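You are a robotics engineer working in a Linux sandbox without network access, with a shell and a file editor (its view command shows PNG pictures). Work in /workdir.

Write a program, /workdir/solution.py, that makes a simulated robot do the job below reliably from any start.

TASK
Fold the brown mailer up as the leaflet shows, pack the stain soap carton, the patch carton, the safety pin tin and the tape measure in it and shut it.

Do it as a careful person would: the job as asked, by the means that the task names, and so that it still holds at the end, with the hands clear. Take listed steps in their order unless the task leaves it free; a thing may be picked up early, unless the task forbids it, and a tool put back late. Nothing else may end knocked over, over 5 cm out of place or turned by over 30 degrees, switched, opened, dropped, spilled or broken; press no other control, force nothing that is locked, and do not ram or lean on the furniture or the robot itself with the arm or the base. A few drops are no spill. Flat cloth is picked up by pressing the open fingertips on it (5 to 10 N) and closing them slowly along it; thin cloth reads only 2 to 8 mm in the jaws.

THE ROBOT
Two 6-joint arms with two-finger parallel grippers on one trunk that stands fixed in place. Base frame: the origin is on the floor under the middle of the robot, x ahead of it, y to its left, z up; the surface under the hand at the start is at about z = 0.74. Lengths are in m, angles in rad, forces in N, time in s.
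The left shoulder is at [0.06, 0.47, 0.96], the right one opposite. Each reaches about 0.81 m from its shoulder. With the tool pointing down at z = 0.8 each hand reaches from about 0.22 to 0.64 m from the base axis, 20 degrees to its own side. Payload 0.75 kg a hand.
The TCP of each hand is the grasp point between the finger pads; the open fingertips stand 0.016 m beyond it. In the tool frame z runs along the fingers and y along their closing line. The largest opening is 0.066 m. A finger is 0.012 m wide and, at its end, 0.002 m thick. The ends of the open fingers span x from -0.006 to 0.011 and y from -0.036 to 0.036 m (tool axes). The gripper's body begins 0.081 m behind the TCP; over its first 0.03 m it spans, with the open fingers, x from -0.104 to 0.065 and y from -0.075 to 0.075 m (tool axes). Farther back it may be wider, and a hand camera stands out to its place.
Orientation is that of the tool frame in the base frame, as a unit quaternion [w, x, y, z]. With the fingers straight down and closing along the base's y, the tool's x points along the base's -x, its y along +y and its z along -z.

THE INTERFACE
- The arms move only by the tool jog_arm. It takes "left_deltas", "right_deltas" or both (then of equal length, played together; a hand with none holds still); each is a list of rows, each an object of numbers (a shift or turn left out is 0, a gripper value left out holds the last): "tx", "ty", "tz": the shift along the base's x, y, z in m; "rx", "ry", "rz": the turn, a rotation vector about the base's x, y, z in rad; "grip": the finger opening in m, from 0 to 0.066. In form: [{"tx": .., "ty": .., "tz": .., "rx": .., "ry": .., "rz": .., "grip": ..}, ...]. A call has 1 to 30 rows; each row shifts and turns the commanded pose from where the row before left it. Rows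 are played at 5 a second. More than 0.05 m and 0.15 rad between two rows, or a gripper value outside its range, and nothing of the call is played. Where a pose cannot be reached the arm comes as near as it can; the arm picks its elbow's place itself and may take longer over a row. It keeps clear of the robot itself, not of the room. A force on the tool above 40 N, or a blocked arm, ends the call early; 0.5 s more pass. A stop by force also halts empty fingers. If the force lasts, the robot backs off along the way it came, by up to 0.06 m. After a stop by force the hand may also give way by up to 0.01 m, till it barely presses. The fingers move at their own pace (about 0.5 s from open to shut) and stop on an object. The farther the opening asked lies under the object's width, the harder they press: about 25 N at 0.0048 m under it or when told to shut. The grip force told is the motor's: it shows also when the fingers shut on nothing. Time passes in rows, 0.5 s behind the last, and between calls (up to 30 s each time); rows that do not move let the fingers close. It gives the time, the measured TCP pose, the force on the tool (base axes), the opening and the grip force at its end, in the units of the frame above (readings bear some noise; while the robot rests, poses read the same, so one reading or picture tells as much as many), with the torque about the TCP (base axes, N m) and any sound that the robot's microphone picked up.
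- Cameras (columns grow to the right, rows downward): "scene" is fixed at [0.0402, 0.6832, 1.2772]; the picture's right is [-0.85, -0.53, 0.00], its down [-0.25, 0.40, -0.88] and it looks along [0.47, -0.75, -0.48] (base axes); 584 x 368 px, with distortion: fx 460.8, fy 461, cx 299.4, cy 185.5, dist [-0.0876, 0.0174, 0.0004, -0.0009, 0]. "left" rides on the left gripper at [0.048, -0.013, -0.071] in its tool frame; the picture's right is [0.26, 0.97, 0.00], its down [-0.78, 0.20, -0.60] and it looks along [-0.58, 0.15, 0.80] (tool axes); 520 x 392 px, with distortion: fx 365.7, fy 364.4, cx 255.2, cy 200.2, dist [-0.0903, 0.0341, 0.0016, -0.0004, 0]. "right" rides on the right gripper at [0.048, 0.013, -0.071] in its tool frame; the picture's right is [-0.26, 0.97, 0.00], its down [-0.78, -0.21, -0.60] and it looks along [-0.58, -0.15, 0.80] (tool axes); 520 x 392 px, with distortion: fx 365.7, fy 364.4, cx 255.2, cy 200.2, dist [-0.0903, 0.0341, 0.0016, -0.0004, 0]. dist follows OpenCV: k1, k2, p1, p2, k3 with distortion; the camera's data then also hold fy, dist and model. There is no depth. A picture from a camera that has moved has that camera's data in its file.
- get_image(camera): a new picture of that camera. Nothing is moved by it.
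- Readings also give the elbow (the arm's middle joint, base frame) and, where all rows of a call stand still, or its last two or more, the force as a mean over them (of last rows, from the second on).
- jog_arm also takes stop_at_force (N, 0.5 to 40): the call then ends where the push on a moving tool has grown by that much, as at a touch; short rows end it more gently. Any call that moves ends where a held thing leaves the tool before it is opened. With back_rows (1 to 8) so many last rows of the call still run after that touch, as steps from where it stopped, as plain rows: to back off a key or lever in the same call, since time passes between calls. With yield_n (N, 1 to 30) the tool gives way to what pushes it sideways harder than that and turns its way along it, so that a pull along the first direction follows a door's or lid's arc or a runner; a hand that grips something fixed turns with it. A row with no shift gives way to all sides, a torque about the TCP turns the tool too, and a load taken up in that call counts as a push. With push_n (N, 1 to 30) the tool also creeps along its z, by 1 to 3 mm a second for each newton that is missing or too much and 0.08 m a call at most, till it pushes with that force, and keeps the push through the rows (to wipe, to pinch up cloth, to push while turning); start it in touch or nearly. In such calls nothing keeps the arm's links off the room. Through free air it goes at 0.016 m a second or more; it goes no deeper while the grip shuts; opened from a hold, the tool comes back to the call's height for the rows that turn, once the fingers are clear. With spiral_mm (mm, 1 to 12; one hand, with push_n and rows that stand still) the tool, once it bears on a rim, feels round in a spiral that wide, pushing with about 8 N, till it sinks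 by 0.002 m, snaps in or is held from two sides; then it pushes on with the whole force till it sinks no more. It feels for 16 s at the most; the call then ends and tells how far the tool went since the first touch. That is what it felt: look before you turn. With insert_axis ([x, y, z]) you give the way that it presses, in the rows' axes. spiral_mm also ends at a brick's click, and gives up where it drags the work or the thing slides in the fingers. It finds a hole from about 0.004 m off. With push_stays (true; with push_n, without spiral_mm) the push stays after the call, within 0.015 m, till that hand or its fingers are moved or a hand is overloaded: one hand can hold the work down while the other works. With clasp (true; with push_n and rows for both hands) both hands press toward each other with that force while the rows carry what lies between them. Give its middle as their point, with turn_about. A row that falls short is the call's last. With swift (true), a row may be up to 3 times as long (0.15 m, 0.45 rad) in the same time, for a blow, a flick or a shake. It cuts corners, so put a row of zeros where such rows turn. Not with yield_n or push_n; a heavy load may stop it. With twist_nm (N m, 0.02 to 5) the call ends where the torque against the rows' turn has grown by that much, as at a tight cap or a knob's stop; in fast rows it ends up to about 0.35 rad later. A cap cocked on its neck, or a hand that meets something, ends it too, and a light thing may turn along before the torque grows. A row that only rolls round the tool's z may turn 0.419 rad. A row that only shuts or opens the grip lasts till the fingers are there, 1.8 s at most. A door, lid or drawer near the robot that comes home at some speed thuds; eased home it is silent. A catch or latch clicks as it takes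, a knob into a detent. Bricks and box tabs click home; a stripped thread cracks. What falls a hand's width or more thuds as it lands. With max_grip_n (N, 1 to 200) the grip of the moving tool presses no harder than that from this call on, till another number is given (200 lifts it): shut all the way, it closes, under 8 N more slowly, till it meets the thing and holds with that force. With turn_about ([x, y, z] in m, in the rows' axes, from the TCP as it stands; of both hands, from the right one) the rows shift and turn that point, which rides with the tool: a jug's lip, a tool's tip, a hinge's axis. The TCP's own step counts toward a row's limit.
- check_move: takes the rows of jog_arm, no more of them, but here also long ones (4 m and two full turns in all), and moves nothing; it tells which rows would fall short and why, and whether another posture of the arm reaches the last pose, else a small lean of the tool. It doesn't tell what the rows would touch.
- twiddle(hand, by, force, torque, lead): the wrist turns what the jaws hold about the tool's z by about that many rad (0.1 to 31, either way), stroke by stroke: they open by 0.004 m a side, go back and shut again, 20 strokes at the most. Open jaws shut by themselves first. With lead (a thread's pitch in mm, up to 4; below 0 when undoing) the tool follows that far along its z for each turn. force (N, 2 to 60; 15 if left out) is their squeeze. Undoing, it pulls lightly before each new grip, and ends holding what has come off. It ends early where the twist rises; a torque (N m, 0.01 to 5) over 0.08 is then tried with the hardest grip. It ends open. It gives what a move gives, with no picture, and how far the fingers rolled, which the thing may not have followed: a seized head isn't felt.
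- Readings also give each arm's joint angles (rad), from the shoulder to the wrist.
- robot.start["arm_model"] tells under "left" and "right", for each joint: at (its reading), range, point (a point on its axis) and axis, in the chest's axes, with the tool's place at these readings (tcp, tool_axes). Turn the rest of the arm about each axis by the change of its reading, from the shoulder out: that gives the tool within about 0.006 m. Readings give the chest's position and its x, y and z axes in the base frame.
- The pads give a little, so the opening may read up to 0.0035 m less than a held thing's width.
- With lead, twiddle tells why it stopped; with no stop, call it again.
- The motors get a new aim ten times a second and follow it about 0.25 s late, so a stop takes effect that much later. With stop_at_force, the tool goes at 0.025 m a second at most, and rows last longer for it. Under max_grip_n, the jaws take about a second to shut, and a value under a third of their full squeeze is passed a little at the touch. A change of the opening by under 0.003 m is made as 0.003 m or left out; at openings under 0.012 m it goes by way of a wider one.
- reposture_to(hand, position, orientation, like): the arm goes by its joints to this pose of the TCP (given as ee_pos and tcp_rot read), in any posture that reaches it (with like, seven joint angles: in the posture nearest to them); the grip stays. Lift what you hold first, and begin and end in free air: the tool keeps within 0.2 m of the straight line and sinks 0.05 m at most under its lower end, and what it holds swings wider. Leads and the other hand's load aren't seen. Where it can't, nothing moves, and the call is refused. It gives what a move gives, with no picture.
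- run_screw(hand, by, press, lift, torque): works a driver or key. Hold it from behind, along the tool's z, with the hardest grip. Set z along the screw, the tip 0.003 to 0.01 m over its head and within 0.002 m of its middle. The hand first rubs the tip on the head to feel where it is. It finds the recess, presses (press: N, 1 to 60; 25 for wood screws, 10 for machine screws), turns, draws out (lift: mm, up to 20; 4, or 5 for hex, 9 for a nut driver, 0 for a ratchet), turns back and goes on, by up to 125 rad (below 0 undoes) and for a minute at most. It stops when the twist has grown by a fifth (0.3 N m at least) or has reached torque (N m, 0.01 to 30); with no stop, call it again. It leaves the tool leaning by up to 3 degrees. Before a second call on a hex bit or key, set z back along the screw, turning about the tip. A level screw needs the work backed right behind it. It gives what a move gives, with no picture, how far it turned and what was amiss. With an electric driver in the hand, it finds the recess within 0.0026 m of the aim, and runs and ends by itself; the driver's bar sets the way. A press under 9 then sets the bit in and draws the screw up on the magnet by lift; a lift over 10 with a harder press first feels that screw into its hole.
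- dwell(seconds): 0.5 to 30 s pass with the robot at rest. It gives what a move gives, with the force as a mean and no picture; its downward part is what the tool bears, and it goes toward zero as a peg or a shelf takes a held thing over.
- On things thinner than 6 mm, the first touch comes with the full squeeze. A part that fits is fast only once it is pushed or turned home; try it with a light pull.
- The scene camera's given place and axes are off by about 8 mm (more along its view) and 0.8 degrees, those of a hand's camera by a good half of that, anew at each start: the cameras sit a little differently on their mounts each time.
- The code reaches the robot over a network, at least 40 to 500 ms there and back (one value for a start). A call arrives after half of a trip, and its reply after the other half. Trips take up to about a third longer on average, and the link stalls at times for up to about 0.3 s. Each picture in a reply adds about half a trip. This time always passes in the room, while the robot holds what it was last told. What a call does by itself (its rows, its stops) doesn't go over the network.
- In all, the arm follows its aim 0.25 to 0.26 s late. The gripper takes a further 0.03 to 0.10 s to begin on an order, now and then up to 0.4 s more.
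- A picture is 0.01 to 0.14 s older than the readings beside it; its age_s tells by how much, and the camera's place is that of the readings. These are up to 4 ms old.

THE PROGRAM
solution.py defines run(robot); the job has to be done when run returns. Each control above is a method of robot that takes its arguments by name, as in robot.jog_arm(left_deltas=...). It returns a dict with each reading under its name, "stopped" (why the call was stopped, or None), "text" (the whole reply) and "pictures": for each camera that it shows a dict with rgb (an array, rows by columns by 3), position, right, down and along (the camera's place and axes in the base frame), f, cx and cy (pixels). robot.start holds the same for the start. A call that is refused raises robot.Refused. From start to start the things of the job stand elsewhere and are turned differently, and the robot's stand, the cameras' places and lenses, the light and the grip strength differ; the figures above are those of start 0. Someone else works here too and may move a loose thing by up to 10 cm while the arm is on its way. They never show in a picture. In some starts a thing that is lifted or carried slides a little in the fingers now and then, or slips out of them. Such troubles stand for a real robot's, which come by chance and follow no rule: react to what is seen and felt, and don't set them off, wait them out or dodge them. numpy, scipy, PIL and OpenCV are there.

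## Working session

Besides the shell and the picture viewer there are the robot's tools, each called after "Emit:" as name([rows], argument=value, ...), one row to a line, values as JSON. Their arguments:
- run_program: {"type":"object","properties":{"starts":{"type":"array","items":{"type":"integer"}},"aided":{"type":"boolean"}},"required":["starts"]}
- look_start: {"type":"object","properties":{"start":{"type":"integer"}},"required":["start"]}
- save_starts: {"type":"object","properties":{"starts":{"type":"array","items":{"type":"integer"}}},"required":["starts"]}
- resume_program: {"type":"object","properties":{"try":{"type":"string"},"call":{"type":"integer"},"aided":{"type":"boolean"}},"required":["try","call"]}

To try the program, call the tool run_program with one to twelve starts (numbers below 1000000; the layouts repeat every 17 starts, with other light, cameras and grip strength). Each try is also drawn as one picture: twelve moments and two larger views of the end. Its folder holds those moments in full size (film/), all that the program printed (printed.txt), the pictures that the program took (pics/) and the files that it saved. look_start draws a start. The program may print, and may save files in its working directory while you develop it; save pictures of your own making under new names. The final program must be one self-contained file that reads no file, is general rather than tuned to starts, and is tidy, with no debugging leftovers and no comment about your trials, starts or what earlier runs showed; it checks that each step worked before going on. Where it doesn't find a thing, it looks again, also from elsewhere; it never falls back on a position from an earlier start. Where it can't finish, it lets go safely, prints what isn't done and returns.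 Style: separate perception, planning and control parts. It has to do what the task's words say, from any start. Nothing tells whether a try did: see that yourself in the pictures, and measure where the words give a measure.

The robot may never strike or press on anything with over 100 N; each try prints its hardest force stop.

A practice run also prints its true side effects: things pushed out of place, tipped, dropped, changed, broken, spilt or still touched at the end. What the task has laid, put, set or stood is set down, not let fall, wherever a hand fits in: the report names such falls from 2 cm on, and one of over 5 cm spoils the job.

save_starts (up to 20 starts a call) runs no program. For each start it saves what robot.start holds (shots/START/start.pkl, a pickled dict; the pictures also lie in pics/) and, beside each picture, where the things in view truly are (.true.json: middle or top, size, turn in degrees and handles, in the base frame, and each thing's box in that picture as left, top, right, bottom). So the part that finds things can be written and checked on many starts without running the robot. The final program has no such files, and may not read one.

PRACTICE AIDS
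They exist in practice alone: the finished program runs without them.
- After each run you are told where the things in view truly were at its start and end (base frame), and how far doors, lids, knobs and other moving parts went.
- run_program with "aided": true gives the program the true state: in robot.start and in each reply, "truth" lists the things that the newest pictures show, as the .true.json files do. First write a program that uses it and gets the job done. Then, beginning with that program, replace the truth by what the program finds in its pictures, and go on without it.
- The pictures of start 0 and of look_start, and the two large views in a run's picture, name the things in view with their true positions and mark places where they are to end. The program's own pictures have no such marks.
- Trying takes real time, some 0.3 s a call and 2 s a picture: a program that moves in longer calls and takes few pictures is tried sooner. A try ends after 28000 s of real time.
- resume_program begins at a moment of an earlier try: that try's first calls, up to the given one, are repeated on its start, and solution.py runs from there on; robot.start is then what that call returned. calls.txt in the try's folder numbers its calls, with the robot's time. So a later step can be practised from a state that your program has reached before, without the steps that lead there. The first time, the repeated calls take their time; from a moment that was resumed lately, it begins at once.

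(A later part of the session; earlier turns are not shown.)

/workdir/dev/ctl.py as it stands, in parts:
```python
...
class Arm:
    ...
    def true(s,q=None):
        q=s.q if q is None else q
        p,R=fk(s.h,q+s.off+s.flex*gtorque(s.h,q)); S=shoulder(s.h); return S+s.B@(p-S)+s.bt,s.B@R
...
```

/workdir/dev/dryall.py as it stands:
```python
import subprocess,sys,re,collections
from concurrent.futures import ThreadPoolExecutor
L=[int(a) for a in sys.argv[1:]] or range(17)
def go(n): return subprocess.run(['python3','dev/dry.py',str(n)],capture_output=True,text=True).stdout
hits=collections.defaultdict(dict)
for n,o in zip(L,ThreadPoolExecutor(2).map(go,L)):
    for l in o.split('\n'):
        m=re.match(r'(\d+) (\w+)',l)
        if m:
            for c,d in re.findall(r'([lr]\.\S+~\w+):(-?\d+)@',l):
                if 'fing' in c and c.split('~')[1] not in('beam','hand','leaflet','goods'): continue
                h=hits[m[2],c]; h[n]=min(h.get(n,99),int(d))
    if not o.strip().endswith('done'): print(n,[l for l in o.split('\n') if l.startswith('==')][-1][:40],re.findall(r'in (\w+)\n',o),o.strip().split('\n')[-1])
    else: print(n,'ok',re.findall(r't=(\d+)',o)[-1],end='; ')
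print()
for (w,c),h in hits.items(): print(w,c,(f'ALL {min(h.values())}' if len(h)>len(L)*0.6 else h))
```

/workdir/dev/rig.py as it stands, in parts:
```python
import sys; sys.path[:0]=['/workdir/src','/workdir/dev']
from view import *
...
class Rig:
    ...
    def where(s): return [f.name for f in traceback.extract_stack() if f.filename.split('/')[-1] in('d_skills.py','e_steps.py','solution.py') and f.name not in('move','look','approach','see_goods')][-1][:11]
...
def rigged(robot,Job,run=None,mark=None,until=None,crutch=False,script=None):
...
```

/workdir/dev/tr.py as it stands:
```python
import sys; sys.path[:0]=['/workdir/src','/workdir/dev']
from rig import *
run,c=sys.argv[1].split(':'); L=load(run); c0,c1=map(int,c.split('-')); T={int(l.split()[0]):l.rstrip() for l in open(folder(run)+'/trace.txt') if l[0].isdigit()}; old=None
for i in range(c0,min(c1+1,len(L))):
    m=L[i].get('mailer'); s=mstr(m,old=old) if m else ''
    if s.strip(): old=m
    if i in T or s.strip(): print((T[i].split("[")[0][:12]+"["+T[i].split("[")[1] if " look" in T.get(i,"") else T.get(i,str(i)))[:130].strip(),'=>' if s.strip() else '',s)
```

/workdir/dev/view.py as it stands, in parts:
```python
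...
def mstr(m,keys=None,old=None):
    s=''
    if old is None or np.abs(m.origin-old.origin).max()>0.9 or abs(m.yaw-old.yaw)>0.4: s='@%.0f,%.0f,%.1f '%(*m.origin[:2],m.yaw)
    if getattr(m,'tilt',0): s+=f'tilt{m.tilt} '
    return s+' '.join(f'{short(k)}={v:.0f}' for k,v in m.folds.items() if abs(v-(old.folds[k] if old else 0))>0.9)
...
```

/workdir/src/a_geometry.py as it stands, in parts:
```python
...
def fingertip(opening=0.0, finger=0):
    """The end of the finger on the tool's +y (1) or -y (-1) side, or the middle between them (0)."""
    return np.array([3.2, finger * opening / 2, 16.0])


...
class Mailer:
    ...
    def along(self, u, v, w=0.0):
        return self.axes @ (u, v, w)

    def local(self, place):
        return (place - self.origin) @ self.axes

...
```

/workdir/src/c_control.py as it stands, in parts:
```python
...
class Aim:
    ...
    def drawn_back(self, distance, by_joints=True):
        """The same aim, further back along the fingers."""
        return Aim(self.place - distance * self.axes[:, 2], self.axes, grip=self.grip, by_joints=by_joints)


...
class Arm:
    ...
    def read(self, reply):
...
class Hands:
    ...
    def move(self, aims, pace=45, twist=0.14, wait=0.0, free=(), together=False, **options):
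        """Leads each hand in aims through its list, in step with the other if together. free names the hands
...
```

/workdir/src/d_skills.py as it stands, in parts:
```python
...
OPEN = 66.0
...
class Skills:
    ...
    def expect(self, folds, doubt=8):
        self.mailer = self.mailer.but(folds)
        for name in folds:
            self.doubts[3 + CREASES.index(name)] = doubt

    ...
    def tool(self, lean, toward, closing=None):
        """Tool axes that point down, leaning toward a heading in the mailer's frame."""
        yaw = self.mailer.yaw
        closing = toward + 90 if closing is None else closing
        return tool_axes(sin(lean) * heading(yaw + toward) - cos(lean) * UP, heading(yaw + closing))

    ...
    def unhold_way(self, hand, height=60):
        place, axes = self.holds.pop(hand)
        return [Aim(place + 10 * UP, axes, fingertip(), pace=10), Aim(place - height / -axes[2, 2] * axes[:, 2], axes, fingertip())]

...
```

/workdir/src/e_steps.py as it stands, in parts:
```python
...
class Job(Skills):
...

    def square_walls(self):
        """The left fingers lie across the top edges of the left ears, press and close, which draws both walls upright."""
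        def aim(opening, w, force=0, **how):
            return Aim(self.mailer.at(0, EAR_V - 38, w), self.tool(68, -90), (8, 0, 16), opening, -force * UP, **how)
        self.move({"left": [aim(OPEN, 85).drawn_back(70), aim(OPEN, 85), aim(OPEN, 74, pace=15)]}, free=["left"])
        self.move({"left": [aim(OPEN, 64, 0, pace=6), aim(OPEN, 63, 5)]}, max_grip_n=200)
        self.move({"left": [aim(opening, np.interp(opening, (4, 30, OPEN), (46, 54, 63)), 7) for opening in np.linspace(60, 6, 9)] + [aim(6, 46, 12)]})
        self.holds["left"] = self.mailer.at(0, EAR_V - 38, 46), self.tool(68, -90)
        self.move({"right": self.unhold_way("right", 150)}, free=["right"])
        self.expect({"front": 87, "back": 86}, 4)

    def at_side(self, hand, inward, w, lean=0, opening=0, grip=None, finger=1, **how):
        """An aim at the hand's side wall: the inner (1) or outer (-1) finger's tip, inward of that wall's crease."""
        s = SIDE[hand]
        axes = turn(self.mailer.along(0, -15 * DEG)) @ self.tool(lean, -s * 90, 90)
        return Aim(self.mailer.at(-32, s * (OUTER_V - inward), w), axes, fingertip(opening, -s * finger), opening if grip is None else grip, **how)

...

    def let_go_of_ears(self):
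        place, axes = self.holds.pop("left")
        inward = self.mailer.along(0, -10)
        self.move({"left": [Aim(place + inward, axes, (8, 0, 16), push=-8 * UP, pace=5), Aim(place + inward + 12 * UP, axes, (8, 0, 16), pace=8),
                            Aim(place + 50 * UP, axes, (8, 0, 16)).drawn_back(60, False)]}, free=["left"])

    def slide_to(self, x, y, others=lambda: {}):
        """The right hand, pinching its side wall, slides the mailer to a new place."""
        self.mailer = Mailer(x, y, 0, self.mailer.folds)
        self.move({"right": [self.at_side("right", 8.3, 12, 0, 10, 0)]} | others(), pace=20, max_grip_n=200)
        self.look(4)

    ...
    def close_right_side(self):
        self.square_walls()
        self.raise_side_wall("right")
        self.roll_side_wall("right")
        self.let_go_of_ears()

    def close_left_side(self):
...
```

Emit:
run_program(starts=[1,4,10,8,12,7], aided=true)

```text
start 1: the program ran to its end; ended at 375 s after 224 calls; force stops 0; side effects: kit mailer right side is still touched; kit mailer right inner is still touched; kit mailer front is still touched; kit mailer left front ear is still touched; kit mailer left back ear is still touched; picture: runs/066_start1/film.png
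truly, at the start (base frame, m): brown mailer middle [0.269, -0.055, 0.741], turned -84.0 degrees; stain soap carton middle [0.253, 0.332, 0.757], turned 0.0 degrees; brown mailer inside top [0.273, -0.055, 0.743], turned -84.0 degrees; patch carton middle [0.375, 0.248, 0.756], turned 0.0 degrees; safety pin tin middle [0.253, 0.248, 0.757], turned -90.0 degrees; tape measure middle [0.377, 0.332, 0.756], turned 0.0 degrees; goods board middle [0.315, 0.29, 0.744], turned -90.0 degrees; brown mailer right inner wall middle [0.292, -0.258, 0.741], turned to 0.0 degrees (shut 90.0, open 0.0); brown mailer right wall top middle [0.288, -0.224, 0.741], turned to 0.0 degrees (shut 90.0, open 0.0); brown mailer right back ear middle [0.38, -0.173, 0.741], turned to 0.0 degrees (shut 90.0, open 0.0); brown mailer right outer wall middle [0.284, -0.189, 0.741], turned to 0.0 degrees (shut 90.0, open 0.0); brown mailer left inner wall middle [0.246, 0.148, 0.741], turned to 0.0 degrees (shut 90.0, open 0.0); brown mailer right lid wing middle [0.477, -0.148, 0.741], turned to 0.0 degrees (shut 90.0, open 0.0); brown mailer left lid wing middle [0.451, 0.081, 0.741], turned to 0.0 degrees (shut 90.0, open 0.0); brown mailer left back ear middle [0.351, 0.085, 0.741], turned to 0.0 degrees (shut 90.0, open 0.0)
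truly, at the end (base frame, m): brown mailer middle [0.38, -0.189, 0.743], turned -87.0 degrees; brown mailer inside top [0.384, -0.189, 0.744], turned -87.0 degrees; patch carton middle [0.375, 0.248, 0.756], turned 0.0 degrees; safety pin tin middle [0.253, 0.248, 0.757], turned -90.0 degrees; tape measure middle [0.377, 0.332, 0.756], turned 0.0 degrees; brown mailer right front ear middle [0.346, -0.291, 0.777], turned to 90.0 degrees (shut 90.0, open 0.0); brown mailer right outer wall middle [0.386, -0.292, 0.775], turned to 90.4 degrees (shut 90.0, open 0.0); brown mailer right inner wall middle [0.386, -0.285, 0.779], turned to 118.7 degrees (shut 90.0, open 0.0); brown mailer right wall top middle [0.386, -0.288, 0.808], turned to 60.9 degrees (shut 90.0, open 0.0); brown mailer left back ear middle [0.414, -0.088, 0.775], turned to 92.8 degrees (shut 90.0, open 0.0); brown mailer left front ear middle [0.334, -0.093, 0.775], turned to 92.5 degrees (shut 90.0, open 0.0); brown mailer right back ear middle [0.426, -0.286, 0.777], turned to 90.0 degrees (shut 90.0, open 0.0); brown mailer left outer wall middle [0.372, -0.054, 0.742], turned to 0.8 degrees (shut 90.0, open 0.0); brown mailer back wall middle [0.45, -0.185, 0.774], turned to 83.9 degrees (shut 90.0, open 0.0); brown mailer front wall middle [0.31, -0.193, 0.774], turned to 83.7 degrees (shut 90.0, open 0.0); brown mailer left lid wing middle [0.454, -0.067, 0.87], turned to 0.1 degrees (shut 90.0, open 0.0)
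truly, parts that move: brown mailer right inner wall turns from 90 (shut) to 0 (open) degrees: 0 at the start, -0.2 to 121.1 on the way, 118.7 at the end; brown mailer right wall top turns from 90 (shut) to 0 (open) degrees: 0 at the start, -2.2 to 61.9 on the way, 60.9 at the end; brown mailer right back ear turns from 90 (shut) to 0 (open) degrees: 0 at the start, -1.1 to 155.9 on the way, 90 at the end; brown mailer right outer wall turns from 90 (shut) to 0 (open) degrees: 0 at the start, -0.1 to 91.1 on the way, 90.4 at the end; brown mailer left inner wall turns from 90 (shut) to 0 (open) degrees: 0 at the start, 0 to 45.8 on the way, 19.5 at the end; brown mailer right lid wing turns from 90 (shut) to 0 (open) degrees: 0 at the start, -11.4 to 46.4 on the way, -1.2 at the end; brown mailer left lid wing turns from 90 (shut) to 0 (open) degrees: 0 at the start, 0 to 1.5 on the way, 0.1 at the end; brown mailer left back ear turns from 90 (shut) to 0 (open) degrees: 0 at the start, -11.4 to 161.1 on the way, 92.8 at the end
call 224  r/src/e_steps.py", line 235, in roll_side_wall
    return self.latch_side_wall(hand)
           ~~~~~~~~~~~~~~~~~~~~^^^^^^
  File "/workdir/src/e_steps.py", line 253, in latch_side_wall
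    raise Trouble(f"the {hand} wall's tabs did not click")
c_control.Trouble: the right wall's tabs did not click

start 4: the program ran to its end; ended at 322 s after 212 calls; force stops 0; side effects: kit mailer right side is still touched; kit mailer right inner is still touched; kit mailer front is still touched; kit mailer left front ear is still touched; kit mailer left dust is still touched; kit mailer left back ear is still touched; picture: runs/066_start4/film.png
truly, at the start (base frame, m): brown mailer middle [0.307, -0.238, 0.741], turned -92.0 degrees; stain soap carton middle [0.303, 0.182, 0.757], turned 0.0 degrees; brown mailer inside top [0.311, -0.238, 0.743], turned -92.0 degrees; patch carton middle [0.425, 0.098, 0.756], turned 0.0 degrees; safety pin tin middle [0.303, 0.098, 0.757], turned -90.0 degrees; tape measure middle [0.427, 0.182, 0.756], turned 0.0 degrees; goods board middle [0.365, 0.14, 0.744], turned -90.0 degrees; brown mailer back wall middle [0.405, -0.241, 0.741], turned to -0.0 degrees (shut 90.0, open 0.0); brown mailer left back ear middle [0.408, -0.112, 0.741], turned to 0.0 degrees (shut 90.0, open 0.0); brown mailer left outer wall middle [0.312, -0.103, 0.741], turned to 0.0 degrees (shut 90.0, open 0.0); brown mailer left inner wall middle [0.315, -0.033, 0.741], turned to 0.0 degrees (shut 90.0, open 0.0); brown mailer lid middle [0.501, -0.245, 0.741], turned to 0.0 degrees (shut 90.0, open 0.0); brown mailer front wall middle [0.209, -0.234, 0.741], turned to 0.0 degrees (shut 90.0, open 0.0); brown mailer left wall top middle [0.313, -0.068, 0.741], turned to 0.0 degrees (shut 90.0, open 0.0); brown mailer right back ear middle [0.398, -0.371, 0.741], turned to 0.0 degrees (shut 90.0, open 0.0); brown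 mailer right outer wall middle [0.301, -0.372, 0.741], turned to 0.0 degrees (shut 90.0, open 0.0)
truly, at the end (base frame, m): brown mailer middle [0.38, -0.2, 0.744], turned -91.0 degrees; brown mailer inside top [0.384, -0.2, 0.745], turned -91.0 degrees; patch carton middle [0.425, 0.098, 0.756], turned 0.0 degrees; safety pin tin middle [0.303, 0.098, 0.757], turned -90.0 degrees; brown mailer right front ear middle [0.338, -0.298, 0.779], turned to 90.0 degrees (shut 90.0, open 0.0); brown mailer right outer wall middle [0.378, -0.302, 0.777], turned to 90.4 degrees (shut 90.0, open 0.0); brown mailer right inner wall middle [0.378, -0.296, 0.781], turned to 118.7 degrees (shut 90.0, open 0.0); brown mailer right wall top middle [0.378, -0.298, 0.81], turned to 60.9 degrees (shut 90.0, open 0.0); brown mailer left back ear middle [0.421, -0.097, 0.774], turned to 84.5 degrees (shut 90.0, open 0.0); brown mailer left front ear middle [0.342, -0.098, 0.775], turned to 89.3 degrees (shut 90.0, open 0.0); brown mailer right back ear middle [0.417, -0.3, 0.778], turned to 90.0 degrees (shut 90.0, open 0.0); brown mailer left outer wall middle [0.383, -0.065, 0.742], turned to 1.2 degrees (shut 90.0, open 0.0); brown mailer back wall middle [0.449, -0.2, 0.775], turned to 85.5 degrees (shut 90.0, open 0.0); brown mailer front wall middle [0.31, -0.198, 0.775], turned to 83.6 degrees (shut 90.0, open 0.0); brown mailer left lid wing middle [0.461, -0.083, 0.87], turned to -2.7 degrees (shut 90.0, open 0.0); brown mailer lid middle [0.458, -0.199, 0.871], turned to -0.9 degrees (shut 90.0, open 0.0)
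truly, parts that move: brown mailer back wall turns from 90 (shut) to 0 (open) degrees: -0 at the start, -0 to 85.5 on the way, 85.5 at the end; brown mailer left back ear turns from 90 (shut) to 0 (open) degrees: 0 at the start, -11.2 to 149 on the way, 84.5 at the end; brown mailer left outer wall turns from 90 (shut) to 0 (open) degrees: 0 at the start, -0.1 to 3 on the way, 1.2 at the end; brown mailer left inner wall turns from 90 (shut) to 0 (open) degrees: 0 at the start, 0 to 44.1 on the way, 19 at the end; brown mailer lid turns from 90 (shut) to 0 (open) degrees: 0 at the start, -7 to 11.1 on the way, -0.9 at the end; brown mailer front wall turns from 90 (shut) to 0 (open) degrees: 0 at the start, 0 to 134.6 on the way, 83.6 at the end; brown mailer left wall top turns from 90 (shut) to 0 (open) degrees: 0 at the start, -0.3 to 2.6 on the way, -0.3 at the end; brown mailer right back ear turns from 90 (shut) to 0 (open) degrees: 0 at the start, -1.1 to 155.8 on the way, 90 at the end
call 212  r/src/e_steps.py", line 235, in roll_side_wall
    return self.latch_side_wall(hand)
           ~~~~~~~~~~~~~~~~~~~~^^^^^^
  File "/workdir/src/e_steps.py", line 253, in latch_side_wall
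    raise Trouble(f"the {hand} wall's tabs did not click")
c_control.Trouble: the right wall's tabs did not click

start 10: the program ran to its end; ended at 402 s after 238 calls; force stops 0; side effects: kit mailer right side is still touched; kit mailer right inner is still touched; kit mailer front is still touched; kit mailer left front ear is still touched; kit mailer left dust is still touched; kit mailer left back ear is still touched; picture: runs/066_start10/film.png
truly, at the start (base frame, m): brown mailer middle [0.287, -0.244, 0.741], turned -102.0 degrees; stain soap carton middle [0.303, 0.132, 0.757], turned 0.0 degrees; brown mailer inside top [0.291, -0.245, 0.743], turned -102.0 degrees; patch carton middle [0.425, 0.048, 0.756], turned 0.0 degrees; safety pin tin middle [0.303, 0.048, 0.757], turned -90.0 degrees; tape measure middle [0.427, 0.132, 0.756], turned 0.0 degrees; goods board middle [0.365, 0.09, 0.744], turned -90.0 degrees; brown mailer left inner wall middle [0.33, -0.044, 0.741], turned to 0.0 degrees (shut 90.0, open 0.0); brown mailer left wall top middle [0.323, -0.078, 0.741], turned to 0.0 degrees (shut 90.0, open 0.0); brown mailer left outer wall middle [0.316, -0.112, 0.741], turned to 0.0 degrees (shut 90.0, open 0.0); brown mailer left front ear middle [0.22, -0.096, 0.741], turned to -0.0 degrees (shut 90.0, open 0.0); brown mailer left back ear middle [0.409, -0.137, 0.741], turned to 0.0 degrees (shut 90.0, open 0.0); brown mailer front wall middle [0.192, -0.223, 0.741], turned to 0.0 degrees (shut 90.0, open 0.0); brown mailer back wall middle [0.383, -0.264, 0.741], turned to -0.0 degrees (shut 90.0, open 0.0); brown mailer left lid wing middle [0.503, -0.172, 0.741], turned to 0.0 degrees (shut 90.0,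 open 0.0); brown mailer right outer wall middle [0.259, -0.376, 0.741], turned to 0.0 degrees (shut 90.0, open 0.0)
truly, at the end (base frame, m): brown mailer middle [0.386, -0.238, 0.743], turned -86.0 degrees; stain soap carton middle [0.303, 0.132, 0.757], turned 0.0 degrees; brown mailer inside top [0.39, -0.238, 0.745], turned -86.0 degrees; safety pin tin middle [0.303, 0.048, 0.757], turned -90.0 degrees; tape measure middle [0.427, 0.132, 0.756], turned 0.0 degrees; brown mailer right front ear middle [0.354, -0.34, 0.778], turned to 89.8 degrees (shut 90.0, open 0.0); brown mailer right outer wall middle [0.393, -0.341, 0.777], turned to 90.3 degrees (shut 90.0, open 0.0); brown mailer right inner wall middle [0.393, -0.334, 0.78], turned to 116.8 degrees (shut 90.0, open 0.0); brown mailer right wall top middle [0.393, -0.337, 0.809], turned to 63.0 degrees (shut 90.0, open 0.0); brown mailer left back ear middle [0.419, -0.137, 0.775], turned to 93.6 degrees (shut 90.0, open 0.0); brown mailer left front ear middle [0.34, -0.144, 0.774], turned to 96.5 degrees (shut 90.0, open 0.0); brown mailer right back ear middle [0.432, -0.335, 0.778], turned to 89.8 degrees (shut 90.0, open 0.0); brown mailer left outer wall middle [0.377, -0.104, 0.742], turned to 1.0 degrees (shut 90.0, open 0.0); brown mailer back wall middle [0.456, -0.233, 0.775], turned to 84.5 degrees (shut 90.0, open 0.0); brown mailer front wall middle [0.317, -0.242, 0.774], turned to 85.1 degrees (shut 90.0, open 0.0); brown mailer left lid wing middle [0.456, -0.116, 0.87], turned to -2.1 degrees (shut 90.0, open 0.0)
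truly, parts that move: brown mailer left inner wall turns from 90 (shut) to 0 (open) degrees: 0 at the start, 0 to 12.5 on the way, 12.5 at the end; brown mailer left wall top turns from 90 (shut) to 0 (open) degrees: 0 at the start, -0.4 to 0.6 on the way, -0.1 at the end; brown mailer left outer wall turns from 90 (shut) to 0 (open) degrees: 0 at the start, -0.1 to 2.4 on the way, 1 at the end; brown mailer left front ear turns from 90 (shut) to 0 (open) degrees: -0 at the start, -17.5 to 156.1 on the way, 96.5 at the end; brown mailer left back ear turns from 90 (shut) to 0 (open) degrees: 0 at the start, -13.2 to 156.7 on the way, 93.6 at the end; brown mailer front wall turns from 90 (shut) to 0 (open) degrees: 0 at the start, 0 to 137.5 on the way, 85.1 at the end; brown mailer back wall turns from 90 (shut) to 0 (open) degrees: -0 at the start, -0.1 to 84.6 on the way, 84.5 at the end; brown mailer left lid wing turns from 90 (shut) to 0 (open) degrees: 0 at the start, -2.1 to 1.1 on the way, -2.1 at the end
call 238  r/src/e_steps.py", line 235, in roll_side_wall
    return self.latch_side_wall(hand)
           ~~~~~~~~~~~~~~~~~~~~^^^^^^
  File "/workdir/src/e_steps.py", line 253, in latch_side_wall
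    raise Trouble(f"the {hand} wall's tabs did not click")
c_control.Trouble: the right wall's tabs did not click

start 8: the program ran to its end; ended at 332 s after 214 calls; force stops 0; side effects: kit mailer right side is still touched; kit mailer right inner is still touched; kit mailer front is still touched; kit mailer left front ear is still touched; kit mailer left dust is still touched; kit mailer left back ear is still touched; picture: runs/066_start8/film.png
truly, at the start (base frame, m): brown mailer middle [0.344, -0.15, 0.741], turned -108.0 degrees; stain soap carton middle [0.353, 0.232, 0.757], turned 0.0 degrees; brown mailer inside top [0.348, -0.152, 0.743], turned -108.0 degrees; patch carton middle [0.475, 0.148, 0.756], turned 0.0 degrees; safety pin tin middle [0.353, 0.148, 0.757], turned -90.0 degrees; tape measure middle [0.477, 0.232, 0.756], turned 0.0 degrees; brown mailer front wall middle [0.251, -0.12, 0.741], turned to 0.0 degrees (shut 90.0, open 0.0); brown mailer back wall middle [0.437, -0.181, 0.741], turned to -0.0 degrees (shut 90.0, open 0.0); brown mailer left outer wall middle [0.386, -0.022, 0.741], turned to 0.0 degrees (shut 90.0, open 0.0); brown mailer left front ear middle [0.293, 0.003, 0.741], turned to -0.0 degrees (shut 90.0, open 0.0); brown mailer right outer wall middle [0.302, -0.279, 0.741], turned to 0.0 degrees (shut 90.0, open 0.0); brown mailer left wall top middle [0.397, 0.011, 0.741], turned to 0.0 degrees (shut 90.0, open 0.0); brown mailer right front ear middle [0.212, -0.244, 0.741], turned to -0.0 degrees (shut 90.0, open 0.0); brown mailer left back ear middle [0.476, -0.057, 0.741], turned to 0.0 degrees (shut 90.0, open 0.0); brown mailer right wall top middle [0.291, -0.312, 0.741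], turned to 0.0 degrees (shut 90.0, open 0.0); brown mailer right back ear middle [0.396, -0.304, 0.741], turned to 0.0 degrees (shut 90.0, open 0.0)
truly, at the end (base frame, m): brown mailer middle [0.391, -0.187, 0.743], turned -89.0 degrees; stain soap carton middle [0.353, 0.232, 0.757], turned 0.0 degrees; brown mailer inside top [0.395, -0.187, 0.744], turned -89.0 degrees; brown mailer right front ear middle [0.353, -0.287, 0.778], turned to 89.8 degrees (shut 90.0, open 0.0); brown mailer right outer wall middle [0.393, -0.29, 0.776], turned to 90.3 degrees (shut 90.0, open 0.0); brown mailer right inner wall middle [0.393, -0.284, 0.779], turned to 116.6 degrees (shut 90.0, open 0.0); brown mailer right wall top middle [0.393, -0.286, 0.809], turned to 63.2 degrees (shut 90.0, open 0.0); brown mailer left back ear middle [0.43, -0.091, 0.774], turned to 98.4 degrees (shut 90.0, open 0.0); brown mailer left front ear middle [0.35, -0.09, 0.775], turned to 94.3 degrees (shut 90.0, open 0.0); brown mailer right back ear middle [0.432, -0.287, 0.777], turned to 89.8 degrees (shut 90.0, open 0.0); brown mailer left outer wall middle [0.39, -0.052, 0.742], turned to 0.8 degrees (shut 90.0, open 0.0); brown mailer back wall middle [0.461, -0.186, 0.775], turned to 85.3 degrees (shut 90.0, open 0.0); brown mailer front wall middle [0.322, -0.188, 0.774], turned to 84.1 degrees (shut 90.0, open 0.0); brown mailer left lid wing middle [0.468, -0.069, 0.87], turned to -3.7 degrees (shut 90.0, open 0.0); brown mailer lid middle [0.468, -0.185, 0.871], turned to 0.5 degrees (shut 90.0, open 0.0); brown mailer left inner wall middle [0.389, 0.015, 0.752], turned to 19.6 degrees (shut 90.0, open 0.0)
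truly, parts that move: brown mailer front wall turns from 90 (shut) to 0 (open) degrees: 0 at the start, 0 to 135.6 on the way, 84.1 at the end; brown mailer back wall turns from 90 (shut) to 0 (open) degrees: -0 at the start, -0 to 85.3 on the way, 85.3 at the end; brown mailer left outer wall turns from 90 (shut) to 0 (open) degrees: 0 at the start, -0.4 to 2.3 on the way, 0.8 at the end; brown mailer left front ear turns from 90 (shut) to 0 (open) degrees: -0 at the start, -4.7 to 157.3 on the way, 94.3 at the end; brown mailer right outer wall turns from 90 (shut) to 0 (open) degrees: 0 at the start, -0.1 to 90.9 on the way, 90.3 at the end; brown mailer left wall top turns from 90 (shut) to 0 (open) degrees: 0 at the start, -0.1 to 0.6 on the way, -0.1 at the end; brown mailer right front ear turns from 90 (shut) to 0 (open) degrees: -0 at the start, -2.4 to 157.3 on the way, 89.8 at the end; brown mailer left back ear turns from 90 (shut) to 0 (open) degrees: 0 at the start, -12.3 to 164.6 on the way, 98.4 at the end
call 214  r/src/e_steps.py", line 235, in roll_side_wall
    return self.latch_side_wall(hand)
           ~~~~~~~~~~~~~~~~~~~~^^^^^^
  File "/workdir/src/e_steps.py", line 253, in latch_side_wall
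    raise Trouble(f"the {hand} wall's tabs did not click")
c_control.Trouble: the right wall's tabs did not click

start 12: the program ran to its end; ended at 384 s after 264 calls; force stops 0; side effects: kit mailer right side is still touched; kit mailer right inner is still touched; kit mailer front is still touched; kit mailer left front ear is still touched; kit mailer left dust is still touched; kit mailer left back ear is still touched; picture: runs/066_start12/film.png
truly, at the start (base frame, m): brown mailer middle [0.24, -0.155, 0.741], turned -80.0 degrees; stain soap carton middle [0.253, 0.232, 0.757], turned 0.0 degrees; brown mailer inside top [0.243, -0.154, 0.743], turned -80.0 degrees; patch carton middle [0.375, 0.148, 0.756], turned 0.0 degrees; safety pin tin middle [0.253, 0.148, 0.757], turned -90.0 degrees; tape measure middle [0.377, 0.232, 0.756], turned 0.0 degrees; goods board middle [0.315, 0.19, 0.744], turned -90.0 degrees; brown mailer left back ear middle [0.312, -0.011, 0.741], turned to 0.0 degrees (shut 90.0, open 0.0); brown mailer left outer wall middle [0.216, -0.022, 0.741], turned to 0.0 degrees (shut 90.0, open 0.0); brown mailer back wall middle [0.336, -0.138, 0.741], turned to -0.0 degrees (shut 90.0, open 0.0); brown mailer left wall top middle [0.21, 0.012, 0.741], turned to 0.0 degrees (shut 90.0, open 0.0); brown mailer left inner wall middle [0.204, 0.046, 0.741], turned to 0.0 degrees (shut 90.0, open 0.0); brown mailer left lid wing middle [0.413, -0.007, 0.741], turned to 0.0 degrees (shut 90.0, open 0.0); brown mailer lid middle [0.431, -0.122, 0.741], turned to 0.0 degrees (shut 90.0, open 0.0); brown mailer front wall middle [0.143, -0.172, 0.741], turned to 0.0 degrees (shut 90.0, open 0.0); brown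 mailer right back ear middle [0.357, -0.266, 0.741], turned to 0.0 degrees (shut 90.0, open 0.0)
truly, at the end (base frame, m): brown mailer middle [0.392, -0.204, 0.743], turned -89.0 degrees; brown mailer inside top [0.396, -0.204, 0.744], turned -89.0 degrees; brown mailer right front ear middle [0.354, -0.304, 0.777], turned to 90.0 degrees (shut 90.0, open 0.0); brown mailer right outer wall middle [0.394, -0.307, 0.776], turned to 90.4 degrees (shut 90.0, open 0.0); brown mailer right inner wall middle [0.394, -0.301, 0.779], turned to 118.8 degrees (shut 90.0, open 0.0); brown mailer right wall top middle [0.394, -0.303, 0.809], turned to 60.8 degrees (shut 90.0, open 0.0); brown mailer left back ear middle [0.43, -0.103, 0.774], turned to 90.2 degrees (shut 90.0, open 0.0); brown mailer left front ear middle [0.351, -0.105, 0.775], turned to 91.3 degrees (shut 90.0, open 0.0); brown mailer right back ear middle [0.433, -0.303, 0.777], turned to 90.0 degrees (shut 90.0, open 0.0); brown mailer left outer wall middle [0.39, -0.069, 0.742], turned to 0.8 degrees (shut 90.0, open 0.0); brown mailer back wall middle [0.461, -0.203, 0.774], turned to 85.4 degrees (shut 90.0, open 0.0); brown mailer front wall middle [0.323, -0.205, 0.774], turned to 84.4 degrees (shut 90.0, open 0.0); brown mailer left lid wing middle [0.467, -0.086, 0.871], turned to -4.1 degrees (shut 90.0, open 0.0); brown mailer lid middle [0.467, -0.201, 0.87], turned to 1.8 degrees (shut 90.0, open 0.0); brown mailer left inner wall middle [0.389, -0.001, 0.75], turned to 16.6 degrees (shut 90.0, open 0.0); brown mailer right lid wing middle [0.468, -0.317, 0.874], turned to 2.7 degrees (shut 90.0, open 0.0)
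truly, parts that move: brown mailer left back ear turns from 90 (shut) to 0 (open) degrees: 0 at the start, -12.3 to 158.9 on the way, 90.2 at the end; brown mailer left outer wall turns from 90 (shut) to 0 (open) degrees: 0 at the start, -0.1 to 2 on the way, 0.8 at the end; brown mailer back wall turns from 90 (shut) to 0 (open) degrees: -0 at the start, -0 to 85.5 on the way, 85.4 at the end; brown mailer left wall top turns from 90 (shut) to 0 (open) degrees: 0 at the start, -0.8 to 3.6 on the way, -0.8 at the end; brown mailer left inner wall turns from 90 (shut) to 0 (open) degrees: 0 at the start, 0 to 42.3 on the way, 16.6 at the end; brown mailer left lid wing turns from 90 (shut) to 0 (open) degrees: 0 at the start, -4.5 to 1.5 on the way, -4.1 at the end; brown mailer lid turns from 90 (shut) to 0 (open) degrees: 0 at the start, -3.6 to 9.3 on the way, 1.8 at the end; brown mailer front wall turns from 90 (shut) to 0 (open) degrees: 0 at the start, 0 to 135.2 on the way, 84.4 at the end
call 264  r/src/e_steps.py", line 235, in roll_side_wall
    return self.latch_side_wall(hand)
           ~~~~~~~~~~~~~~~~~~~~^^^^^^
  File "/workdir/src/e_steps.py", line 253, in latch_side_wall
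    raise Trouble(f"the {hand} wall's tabs did not click")
c_control.Trouble: the right wall's tabs did not click

start 7: the program ran to its end; ended at 315 s after 212 calls; force stops 0; side effects: kit mailer right side is still touched; kit mailer right inner is still touched; kit mailer front is still touched; kit mailer left front ear is still touched; kit mailer left dust is still touched; kit mailer left back ear is still touched; picture: runs/066_start7/film.png
truly, at the start (base frame, m): brown mailer middle [0.248, -0.262, 0.741], turned -92.0 degrees; stain soap carton middle [0.253, 0.182, 0.757], turned 0.0 degrees; brown mailer inside top [0.252, -0.263, 0.743], turned -92.0 degrees; patch carton middle [0.375, 0.098, 0.756], turned 0.0 degrees; safety pin tin middle [0.253, 0.098, 0.757], turned -90.0 degrees; tape measure middle [0.377, 0.182, 0.756], turned 0.0 degrees; goods board middle [0.315, 0.14, 0.744], turned -90.0 degrees; brown mailer left inner wall middle [0.255, -0.058, 0.741], turned to 0.0 degrees (shut 90.0, open 0.0); brown mailer back wall middle [0.346, -0.266, 0.741], turned to -0.0 degrees (shut 90.0, open 0.0); brown mailer left back ear middle [0.349, -0.136, 0.741], turned to 0.0 degrees (shut 90.0, open 0.0); brown mailer left lid wing middle [0.448, -0.154, 0.741], turned to 0.0 degrees (shut 90.0, open 0.0); brown mailer lid middle [0.442, -0.269, 0.741], turned to 0.0 degrees (shut 90.0, open 0.0); brown mailer left wall top middle [0.254, -0.093, 0.741], turned to 0.0 degrees (shut 90.0, open 0.0); brown mailer left outer wall middle [0.253, -0.127, 0.741], turned to 0.0 degrees (shut 90.0, open 0.0); brown mailer tuck flap middle [0.535, -0.273, 0.741], turned to -0.0 degrees (shut 90.0, open 0.0); brown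 mailer right back ear middle [0.34, -0.396, 0.741], turned to 0.0 degrees (shut 90.0, open 0.0)
truly, at the end (base frame, m): brown mailer middle [0.387, -0.185, 0.742], turned -87.0 degrees; stain soap carton middle [0.253, 0.182, 0.757], turned 0.0 degrees; brown mailer inside top [0.391, -0.184, 0.743], turned -87.0 degrees; patch carton middle [0.375, 0.098, 0.756], turned 0.0 degrees; safety pin tin middle [0.253, 0.098, 0.757], turned -90.0 degrees; tape measure middle [0.377, 0.182, 0.756], turned 0.0 degrees; brown mailer right front ear middle [0.353, -0.287, 0.775], turned to 90.0 degrees (shut 90.0, open 0.0); brown mailer right outer wall middle [0.393, -0.288, 0.774], turned to 90.4 degrees (shut 90.0, open 0.0); brown mailer right inner wall middle [0.393, -0.281, 0.777], turned to 118.8 degrees (shut 90.0, open 0.0); brown mailer right wall top middle [0.393, -0.284, 0.807], turned to 60.8 degrees (shut 90.0, open 0.0); brown mailer left back ear middle [0.422, -0.085, 0.774], turned to 94.6 degrees (shut 90.0, open 0.0); brown mailer left front ear middle [0.342, -0.089, 0.775], turned to 93.5 degrees (shut 90.0, open 0.0); brown mailer right back ear middle [0.433, -0.282, 0.775], turned to 90.0 degrees (shut 90.0, open 0.0); brown mailer left outer wall middle [0.38, -0.05, 0.742], turned to 0.8 degrees (shut 90.0, open 0.0); brown mailer back wall middle [0.457, -0.181, 0.773], turned to 84.6 degrees (shut 90.0, open 0.0); brown mailer front wall middle [0.318, -0.189, 0.773], turned to 83.8 degrees (shut 90.0, open 0.0)
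truly, parts that move: brown mailer left inner wall turns from 90 (shut) to 0 (open) degrees: 0 at the start, 0 to 43.2 on the way, 17.3 at the end; brown mailer back wall turns from 90 (shut) to 0 (open) degrees: -0 at the start, -0 to 84.6 on the way, 84.6 at the end; brown mailer left back ear turns from 90 (shut) to 0 (open) degrees: 0 at the start, -10.8 to 161.8 on the way, 94.6 at the end; brown mailer left lid wing turns from 90 (shut) to 0 (open) degrees: 0 at the start, -1.9 to 1.4 on the way, -1.9 at the end; brown mailer lid turns from 90 (shut) to 0 (open) degrees: 0 at the start, -3.8 to 11 on the way, 2.2 at the end; brown mailer left wall top turns from 90 (shut) to 0 (open) degrees: 0 at the start, -0.2 to 2.8 on the way, -0.1 at the end; brown mailer left outer wall turns from 90 (shut) to 0 (open) degrees: 0 at the start, -0.1 to 2.3 on the way, 0.8 at the end; brown mailer tuck flap turns from 90 (shut) to 0 (open) degrees: -0 at the start, -0 to 0.4 on the way, 0.4 at the end
call 212  r/src/e_steps.py", line 235, in roll_side_wall
    return self.latch_side_wall(hand)
           ~~~~~~~~~~~~~~~~~~~~^^^^^^
  File "/workdir/src/e_steps.py", line 253, in latch_side_wall
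    raise Trouble(f"the {hand} wall's tabs did not click")
c_control.Trouble: the right wall's tabs did not click
```

```bash
cd /workdir && grep "==" runs/066_start7/trace.txt | tail -2 | cut -c1-150; python dev/tr.py 66.7:172-201 | cut -c1-190; python dev/tr.py 63.3:174-200 | cut -c1-190
```

```text
== fold_right_ears: call 155 t=233 @394,-189,5.0 F=67 B=68 L=3 lbe=-2 lo=1 lt=-2 li=15 lw=1 rfe=89 rbe=89 ro=43 rt=2 ri=15
== fold_left_ears: call 174 t=267 @392,-194,4.6 F=64 B=67 L=3 lfe=84 lbe=81 lt=-1 li=16 lw=2 rfe=89 rbe=89 ro=44 rt=3 ri=15
172 => @392,-193,4.5 F=65 B=67 L=2 lfe=87 lbe=89 li=17 rfe=86 rbe=87 ro=45 ri=16
174   look F[316 0.98] dlfe=-4 dlbe=-8 drfe=3 drbe=3 drt=4  
175 square_wall L -4,58,79 e-4,-3,1 F-2,4,2 o66  
176 square_wall L 1,61,65 e1,1,-3 F-2,2,7 o66  
177 square_wall L 1,61,54 e1,1,3 F-2,2,14 o5 => F=81 B=83
178 square_wall R -14,-39,153 e0,-1,-0 F0,0,-3 o36  
179 raise_side_ R -54,-207,118 e1,1,1 F3,-1,-2 o66  
182   look @[444 0.90] d2,4,0.4 dF=9 dlfe=-9 dlbe=-7 drfe=3 drt=4  
183 raise_side_ R -40,-132,54 e-1,-0,1 F-2,-1,2 o66  
184 raise_side_ R -39,-88,84 e-0,-1,0 F-3,-4,2 o66 => rfe=91 rbe=91 ro=90 rt=-3 ri=12
185 => rbe=92
187   look @[293 0.88] d-2,1,0.1 dF=9 dlfe=-11 dlbe=-7 drfe=-3 drbe=-3 drt=4  
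188 roll_side_w R -40,-84,112 e-0,-2,-1 F-2,-3,2 o66 => rfe=96 rt=6 ri=24
189 roll_side_w R -31,-115,86 e1,-1,1 F3,-1,-1 o0 => rfe=88 rbe=88 ro=80 rt=3 ri=23
192   look @[288 0.90] dF=8 dlfe=-12 dlbe=-7 dri=-3  
193 roll_side_w R -29,-95,56 e2,1,2 F0,0,3 o28 g2 => rfe=92 rbe=90 ro=90 rt=64 ri=52
194 roll_side_w R -33,-91,11 e-1,-1,1 F-1,-2,4 o32 g1 => rfe=89 ro=89 rt=63 ri=96
197   look @[253 0.87] d-3,-1,-0.1 dF=8 dlfe=-11 dlbe=-7 drt=31 dri=-34  
198 latch_side_ R -32,-95,15 e0,5,1 F4,5,-5 o8 => @390,-187,3.6 tilt1 F=83 lfe=93 lbe=95 ro=90 ri=117
199 => tilt1 
200 => tilt1 
201   look @[252 0.87] d-2,-1,-0.0 dF=5 dlfe=-17 dlbe=-12 drt=10 dri=-9 => tilt1 
174 square_wall L -3,82,79 e-3,-0,0 F-3,3,1 o66 => @391,-197,1.6 F=65 B=68 L=5 lfe=87 lbe=80 li=18 lw=6 rfe=86 rbe=84 ro=45 rt=1 ri=21 rw=2
175 square_wall L 2,83,67 e2,0,-0 F-1,2,6 o66 => F=69 lfe=86
176 square_wall L -0,82,50 e-0,-1,-0 F0,-1,12 o2 => F=86 B=88 L=5 lfe=87 lbe=81
177 square_wall R -22,-43,154 e-1,-2,1 F1,-1,-3 o36 => L=4
178 raise_side_ R -55,-208,118 e-0,-0,1 F3,-1,-2 o66  
181   look @[281 0.90] dlfe=-3 drbe=4 drw=3  
182 raise_side_ R -39,-130,53 e-1,1,-1 F-2,-1,1 o66  
183 raise_side_ R -39,-87,82 e-0,-0,-1 F-1,-2,0 o66 g1 => rfe=89 rbe=89 ro=87 rt=-2 ri=14
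184 => lt=-2
186   look B[256 0.94] drt=6 dri=8 drw=3 CRUTCH => lt=-0
187 roll_side_w R -38,-83,112 e1,-1,0 F-2,-5,3 o66 => @389,-194,0.7 tilt3 lfe=90 lbe=84 lo=3 ro=90 rt=4 ri=17
188 roll_side_w R -32,-114,83 e-0,-0,-2 F3,-0,-3 o0 => @388,-194,0.1 F=87 lo=1 rfe=88 rbe=89 ro=77 rt=3 ri=24
191   look @[205 0.92] d-0,-3,0.1 dro=-3 dri=-3  
192 roll_side_w R -31,-96,55 e-0,-0,-0 F-1,1,2 o27 g1 => rfe=90 ro=90 rt=88 ri=39
193 roll_side_w R -32,-88,11 e0,1,1 F-2,-1,4 o34 => rt=98 ri=61
196   look @[249 0.92] d-0,-2,0.3 drt=-23 dri=19 CRUTCH  
197 latch_side_ R -32,-99,13 e0,1,-1 F2,3,-4 o8 => @388,-193,0.1 lfe=91 lbe=85 lt=-1 ro=90 rt=70 ri=110
200   look @[247 0.97] drt=11 dri=-12 CRUTCH  
```

```bash
cd /workdir && cat > solution.py <<'EOF'
import sys; sys.path[:0]=['/workdir/src','/workdir/dev']
from rig import *
from e_steps import *
def script(self,rig):
    for d,F,last,ws in((38,14,6,(46,54,63)),(28,14,6,(45,53,63)),(28,20,6,(45,53,63)),(20,14,10,(45,53,63)),(28,10,6,(42,50,62))):
        def aim(opening, w, force=0, **how):
            return Aim(self.mailer.at(0, EAR_V - d, w), self.tool(68, -90), (8, 0, 16), opening, -force * UP, **how)
        self.move({"left": [aim(OPEN, 85).drawn_back(70), aim(OPEN, 85), aim(OPEN, 74, pace=15)]}, free=["left"])
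        self.move({"left": [aim(OPEN, 64, 0, pace=6), aim(OPEN, 63, F)]}, max_grip_n=200)
        out=[]
        for ops in np.linspace(60,last,9).reshape(3,3):
            self.move({"left": [aim(o, np.interp(o, (4, 30, OPEN), ws), F) for o in ops]})
            a=self.hands['left']; out.append('o%.0f w%.0f F%.0f: %.0f/%.0f'%(a.opening,self.mailer.local(a.where((8,0,16)))[2],a.force[2],rig.true.folds['front'],rig.true.folds['back']))
        self.move({"left":[aim(last,ws[0],F)]},wait=4)
        print(d,F,*out,'then',mstr(rig.true,['x']).replace(' lt',' |').split('|')[0],sep=' | ')
        self.move({"left": [aim(last, 60, pace=8), aim(last,90), aim(last,90).drawn_back(70,False)]}, free=["left"])
def run(robot): rigged(robot,Job,run='66.7',mark='fold_left_ears',script=script)
EOF
```

```text
(no output)
```

Emit:
resume_program(try="066_start7", call=174, aided=true)

```text
start 7: the program ran to its end; ended at 336 s after 35 calls; force stops 0; side effects: kit mailer is still touched; picture: runs/067_start7/film.png
truly, at the start (base frame, m): brown mailer middle [0.248, -0.262, 0.741], turned -92.0 degrees; stain soap carton middle [0.253, 0.182, 0.757], turned 0.0 degrees; brown mailer inside top [0.252, -0.263, 0.743], turned -92.0 degrees; patch carton middle [0.375, 0.098, 0.756], turned 0.0 degrees; safety pin tin middle [0.253, 0.098, 0.757], turned -90.0 degrees; tape measure middle [0.377, 0.182, 0.756], turned 0.0 degrees; goods board middle [0.315, 0.14, 0.744], turned -90.0 degrees; brown mailer left inner wall middle [0.255, -0.058, 0.741], turned to 0.0 degrees (shut 90.0, open 0.0); brown mailer back wall middle [0.346, -0.266, 0.741], turned to -0.0 degrees (shut 90.0, open 0.0); brown mailer left back ear middle [0.349, -0.136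, 0.741], turned to 0.0 degrees (shut 90.0, open 0.0); brown mailer left lid wing middle [0.448, -0.154, 0.741], turned to 0.0 degrees (shut 90.0, open 0.0); brown mailer lid middle [0.442, -0.269, 0.741], turned to 0.0 degrees (shut 90.0, open 0.0); brown mailer left wall top middle [0.254, -0.093, 0.741], turned to 0.0 degrees (shut 90.0, open 0.0); brown mailer left outer wall middle [0.253, -0.127, 0.741], turned to 0.0 degrees (shut 90.0, open 0.0); brown mailer tuck flap middle [0.535, -0.273, 0.741], turned to -0.0 degrees (shut 90.0, open 0.0); brown mailer right back ear middle [0.34, -0.396, 0.741], turned to 0.0 degrees (shut 90.0, open 0.0)
truly, at the end (base frame, m): brown mailer middle [0.39, -0.191, 0.741], turned -85.0 degrees; stain soap carton middle [0.253, 0.182, 0.757], turned 0.0 degrees; brown mailer inside top [0.394, -0.191, 0.743], turned -85.0 degrees; patch carton middle [0.375, 0.098, 0.756], turned 0.0 degrees; safety pin tin middle [0.253, 0.098, 0.757], turned -90.0 degrees; tape measure middle [0.377, 0.182, 0.756], turned 0.0 degrees; brown mailer right front ear middle [0.354, -0.297, 0.778], turned to 86.3 degrees (shut 90.0, open 0.0); brown mailer front wall middle [0.316, -0.198, 0.772], turned to 75.9 degrees (shut 90.0, open 0.0); brown mailer right back ear middle [0.441, -0.289, 0.777], turned to 86.7 degrees (shut 90.0, open 0.0); brown mailer right outer wall middle [0.401, -0.317, 0.764], turned to 44.1 degrees (shut 90.0, open 0.0); brown mailer left lid wing middle [0.468, -0.069, 0.869], turned to -0.2 degrees (shut 90.0, open 0.0); brown mailer back wall middle [0.462, -0.185, 0.773], turned to 79.4 degrees (shut 90.0, open 0.0); brown mailer left back ear middle [0.424, -0.08, 0.777], turned to 75.3 degrees (shut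 90.0, open 0.0); brown mailer left front ear middle [0.334, -0.085, 0.778], turned to 68.9 degrees (shut 90.0, open 0.0); brown mailer left inner wall middle [0.372, 0.011, 0.751], turned to 17.2 degrees (shut 90.0, open 0.0); brown mailer left wall top middle [0.375, -0.022, 0.742], turned to -0.1 degrees (shut 90.0, open 0.0)
truly, parts that move: brown mailer left inner wall turns from 90 (shut) to 0 (open) degrees: 0 at the start, 0 to 43.2 on the way, 17.2 at the end; brown mailer back wall turns from 90 (shut) to 0 (open) degrees: -0 at the start, -0 to 92 on the way, 79.4 at the end; brown mailer left back ear turns from 90 (shut) to 0 (open) degrees: 0 at the start, -10.8 to 161.8 on the way, 75.3 at the end; brown mailer left lid wing turns from 90 (shut) to 0 (open) degrees: 0 at the start, -2.1 to 1.4 on the way, -0.2 at the end; brown mailer lid turns from 90 (shut) to 0 (open) degrees: 0 at the start, -3.8 to 11 on the way, 2.3 at the end; brown mailer left wall top turns from 90 (shut) to 0 (open) degrees: 0 at the start, -0.2 to 2.8 on the way, -0.1 at the end; brown mailer left outer wall turns from 90 (shut) to 0 (open) degrees: 0 at the start, -0.1 to 0.6 on the way, 0 at the end; brown mailer tuck flap turns from 90 (shut) to 0 (open) degrees: -0 at the start, -0 to 0.4 on the way, 0.4 at the end
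38 | 14 | o46 w57 F16: 74/74 | o25 w52 F17: 80/83 | o4 w46 F16: 86/90 | then | @392,-193,4.4 F=86 B=90 L=2 lfe=85 lbe=88 li=17 lw=-1 rfe=86 rbe=87 ro=45 ri=16
28 | 14 | o45 w54 F14: 88/88 | o26 w51 F16: 80/92 | o5 w51 F19: 76/92 | then | @392,-193,4.4 F=76 B=92 L=-2 lfe=81 lbe=84 li=17 rfe=86 rbe=88 ro=45 ri=16
28 | 20 | o46 w53 F22: 90/89 | o27 w51 F25: 80/92 | o7 w51 F26: 76/92 | then | @392,-193,4.4 F=76 B=92 L=-2 lfe=74 lbe=78 li=17 rfe=86 rbe=88 ro=44 ri=16
20 | 14 | o47 w54 F14: 85/88 | o28 w51 F16: 79/92 | o10 w48 F17: 76/92 | then | @392,-194,4.4 F=76 B=92 L=-2 lfe=70 lbe=77 li=17 rfe=86 rbe=88 ro=44 ri=16
28 | 10 | o46 w54 F12: 86/87 | o26 w50 F14: 85/92 | o6 w48 F16: 78/92 | then | @392,-194,4.4 F=78 B=92 L=-2 lfe=71 lbe=78 li=17 rfe=86 rbe=88 ro=44 ri=16
done
```

```bash
cd /workdir; python - <<'EOF'
p='src/e_steps.py'; s=open(p).read()
a=s.index('    def square_walls(self):'); b=s.index('    def at_side(self')
s=s[:a]+'''    def draw_ears(self, depth, last, force):
        """The left fingers lie across the top edges of the left ears, press and close, which draws both walls upright."""
        def aim(opening, w, force=0, **how):
            return Aim(self.mailer.at(0, EAR_V - depth, w), self.tool(68, -90), (8, 0, 16), opening, -force * UP, **how)
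        stroke = [(opening, np.interp(opening, (4, 30, OPEN), (45, 53, 63))) for opening in np.linspace(60, last, round((OPEN - last) / 6))]
        self.move({"left": [aim(OPEN, 85).drawn_back(70 * (self.mailer.local(self.hands["left"].where(fingertip()))[1] > EAR_V)),
                            aim(OPEN, 85), aim(OPEN, 74, pace=15)]}, free=["left"])
        self.move({"left": [aim(OPEN, 64, pace=6), aim(OPEN, 63, force)] + [aim(*stage, force) for stage in stroke]}, wait=1, max_grip_n=200)
        self.holds["left"] = self.mailer.at(0, EAR_V - depth, stroke[-1][1]), self.tool(68, -90)

    def square_walls(self):
        """A long stroke renews the walls' creases, and a short one brings the walls upright and holds them."""
        self.draw_ears(38, 12, 14)
        self.let_go_of_ears(0)
        self.draw_ears(28, 43, 18)
        self.move({"right": self.unhold_way("right", 150)}, free=["right"])
        self.expect({"front": 88, "back": 89}, 3)

'''+s[b:]
a=s.index('    def let_go_of_ears(self):'); b=s.index('    def slide_to(')
s=s[:a]+'''    def let_go_of_ears(self, away):
        place, axes = self.holds.pop("left")
        place = place + self.mailer.along(0, -6)
        self.move({"left": [Aim(place, axes, (8, 0, 16), push=-8 * UP, pace=5), Aim(place + 14 * UP, axes, (8, 0, 16), pace=7),
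                            Aim(np.r_[place[:2], TABLE + 90], axes, (8, 0, 16)).drawn_back(away, False)]}, free=["left"])

'''+s[b:]
s=s.replace("        self.let_go_of_ears()\n","        self.let_go_of_ears(75)\n")
open(p,'w').write(s)
EOF
python dev/dryall.py 7 | cut -c1-200 | grep -i "ok\|ears\|trouble\|error"
cat > solution.py <<'EOF'
import sys; sys.path[:0]=['/workdir/src','/workdir/dev']
from rig import *
from e_steps import *
def run(robot): rigged(robot,Job,run='66.7',mark='fold_left_ears')
EOF
```

```text
7 ok 81; 
fold_ears r.d405~rw ALL 3
fold_ears r.rail~rw ALL -3
fold_ears l.d405~lw ALL 3
fold_ears l.rail~lw ALL -2
```

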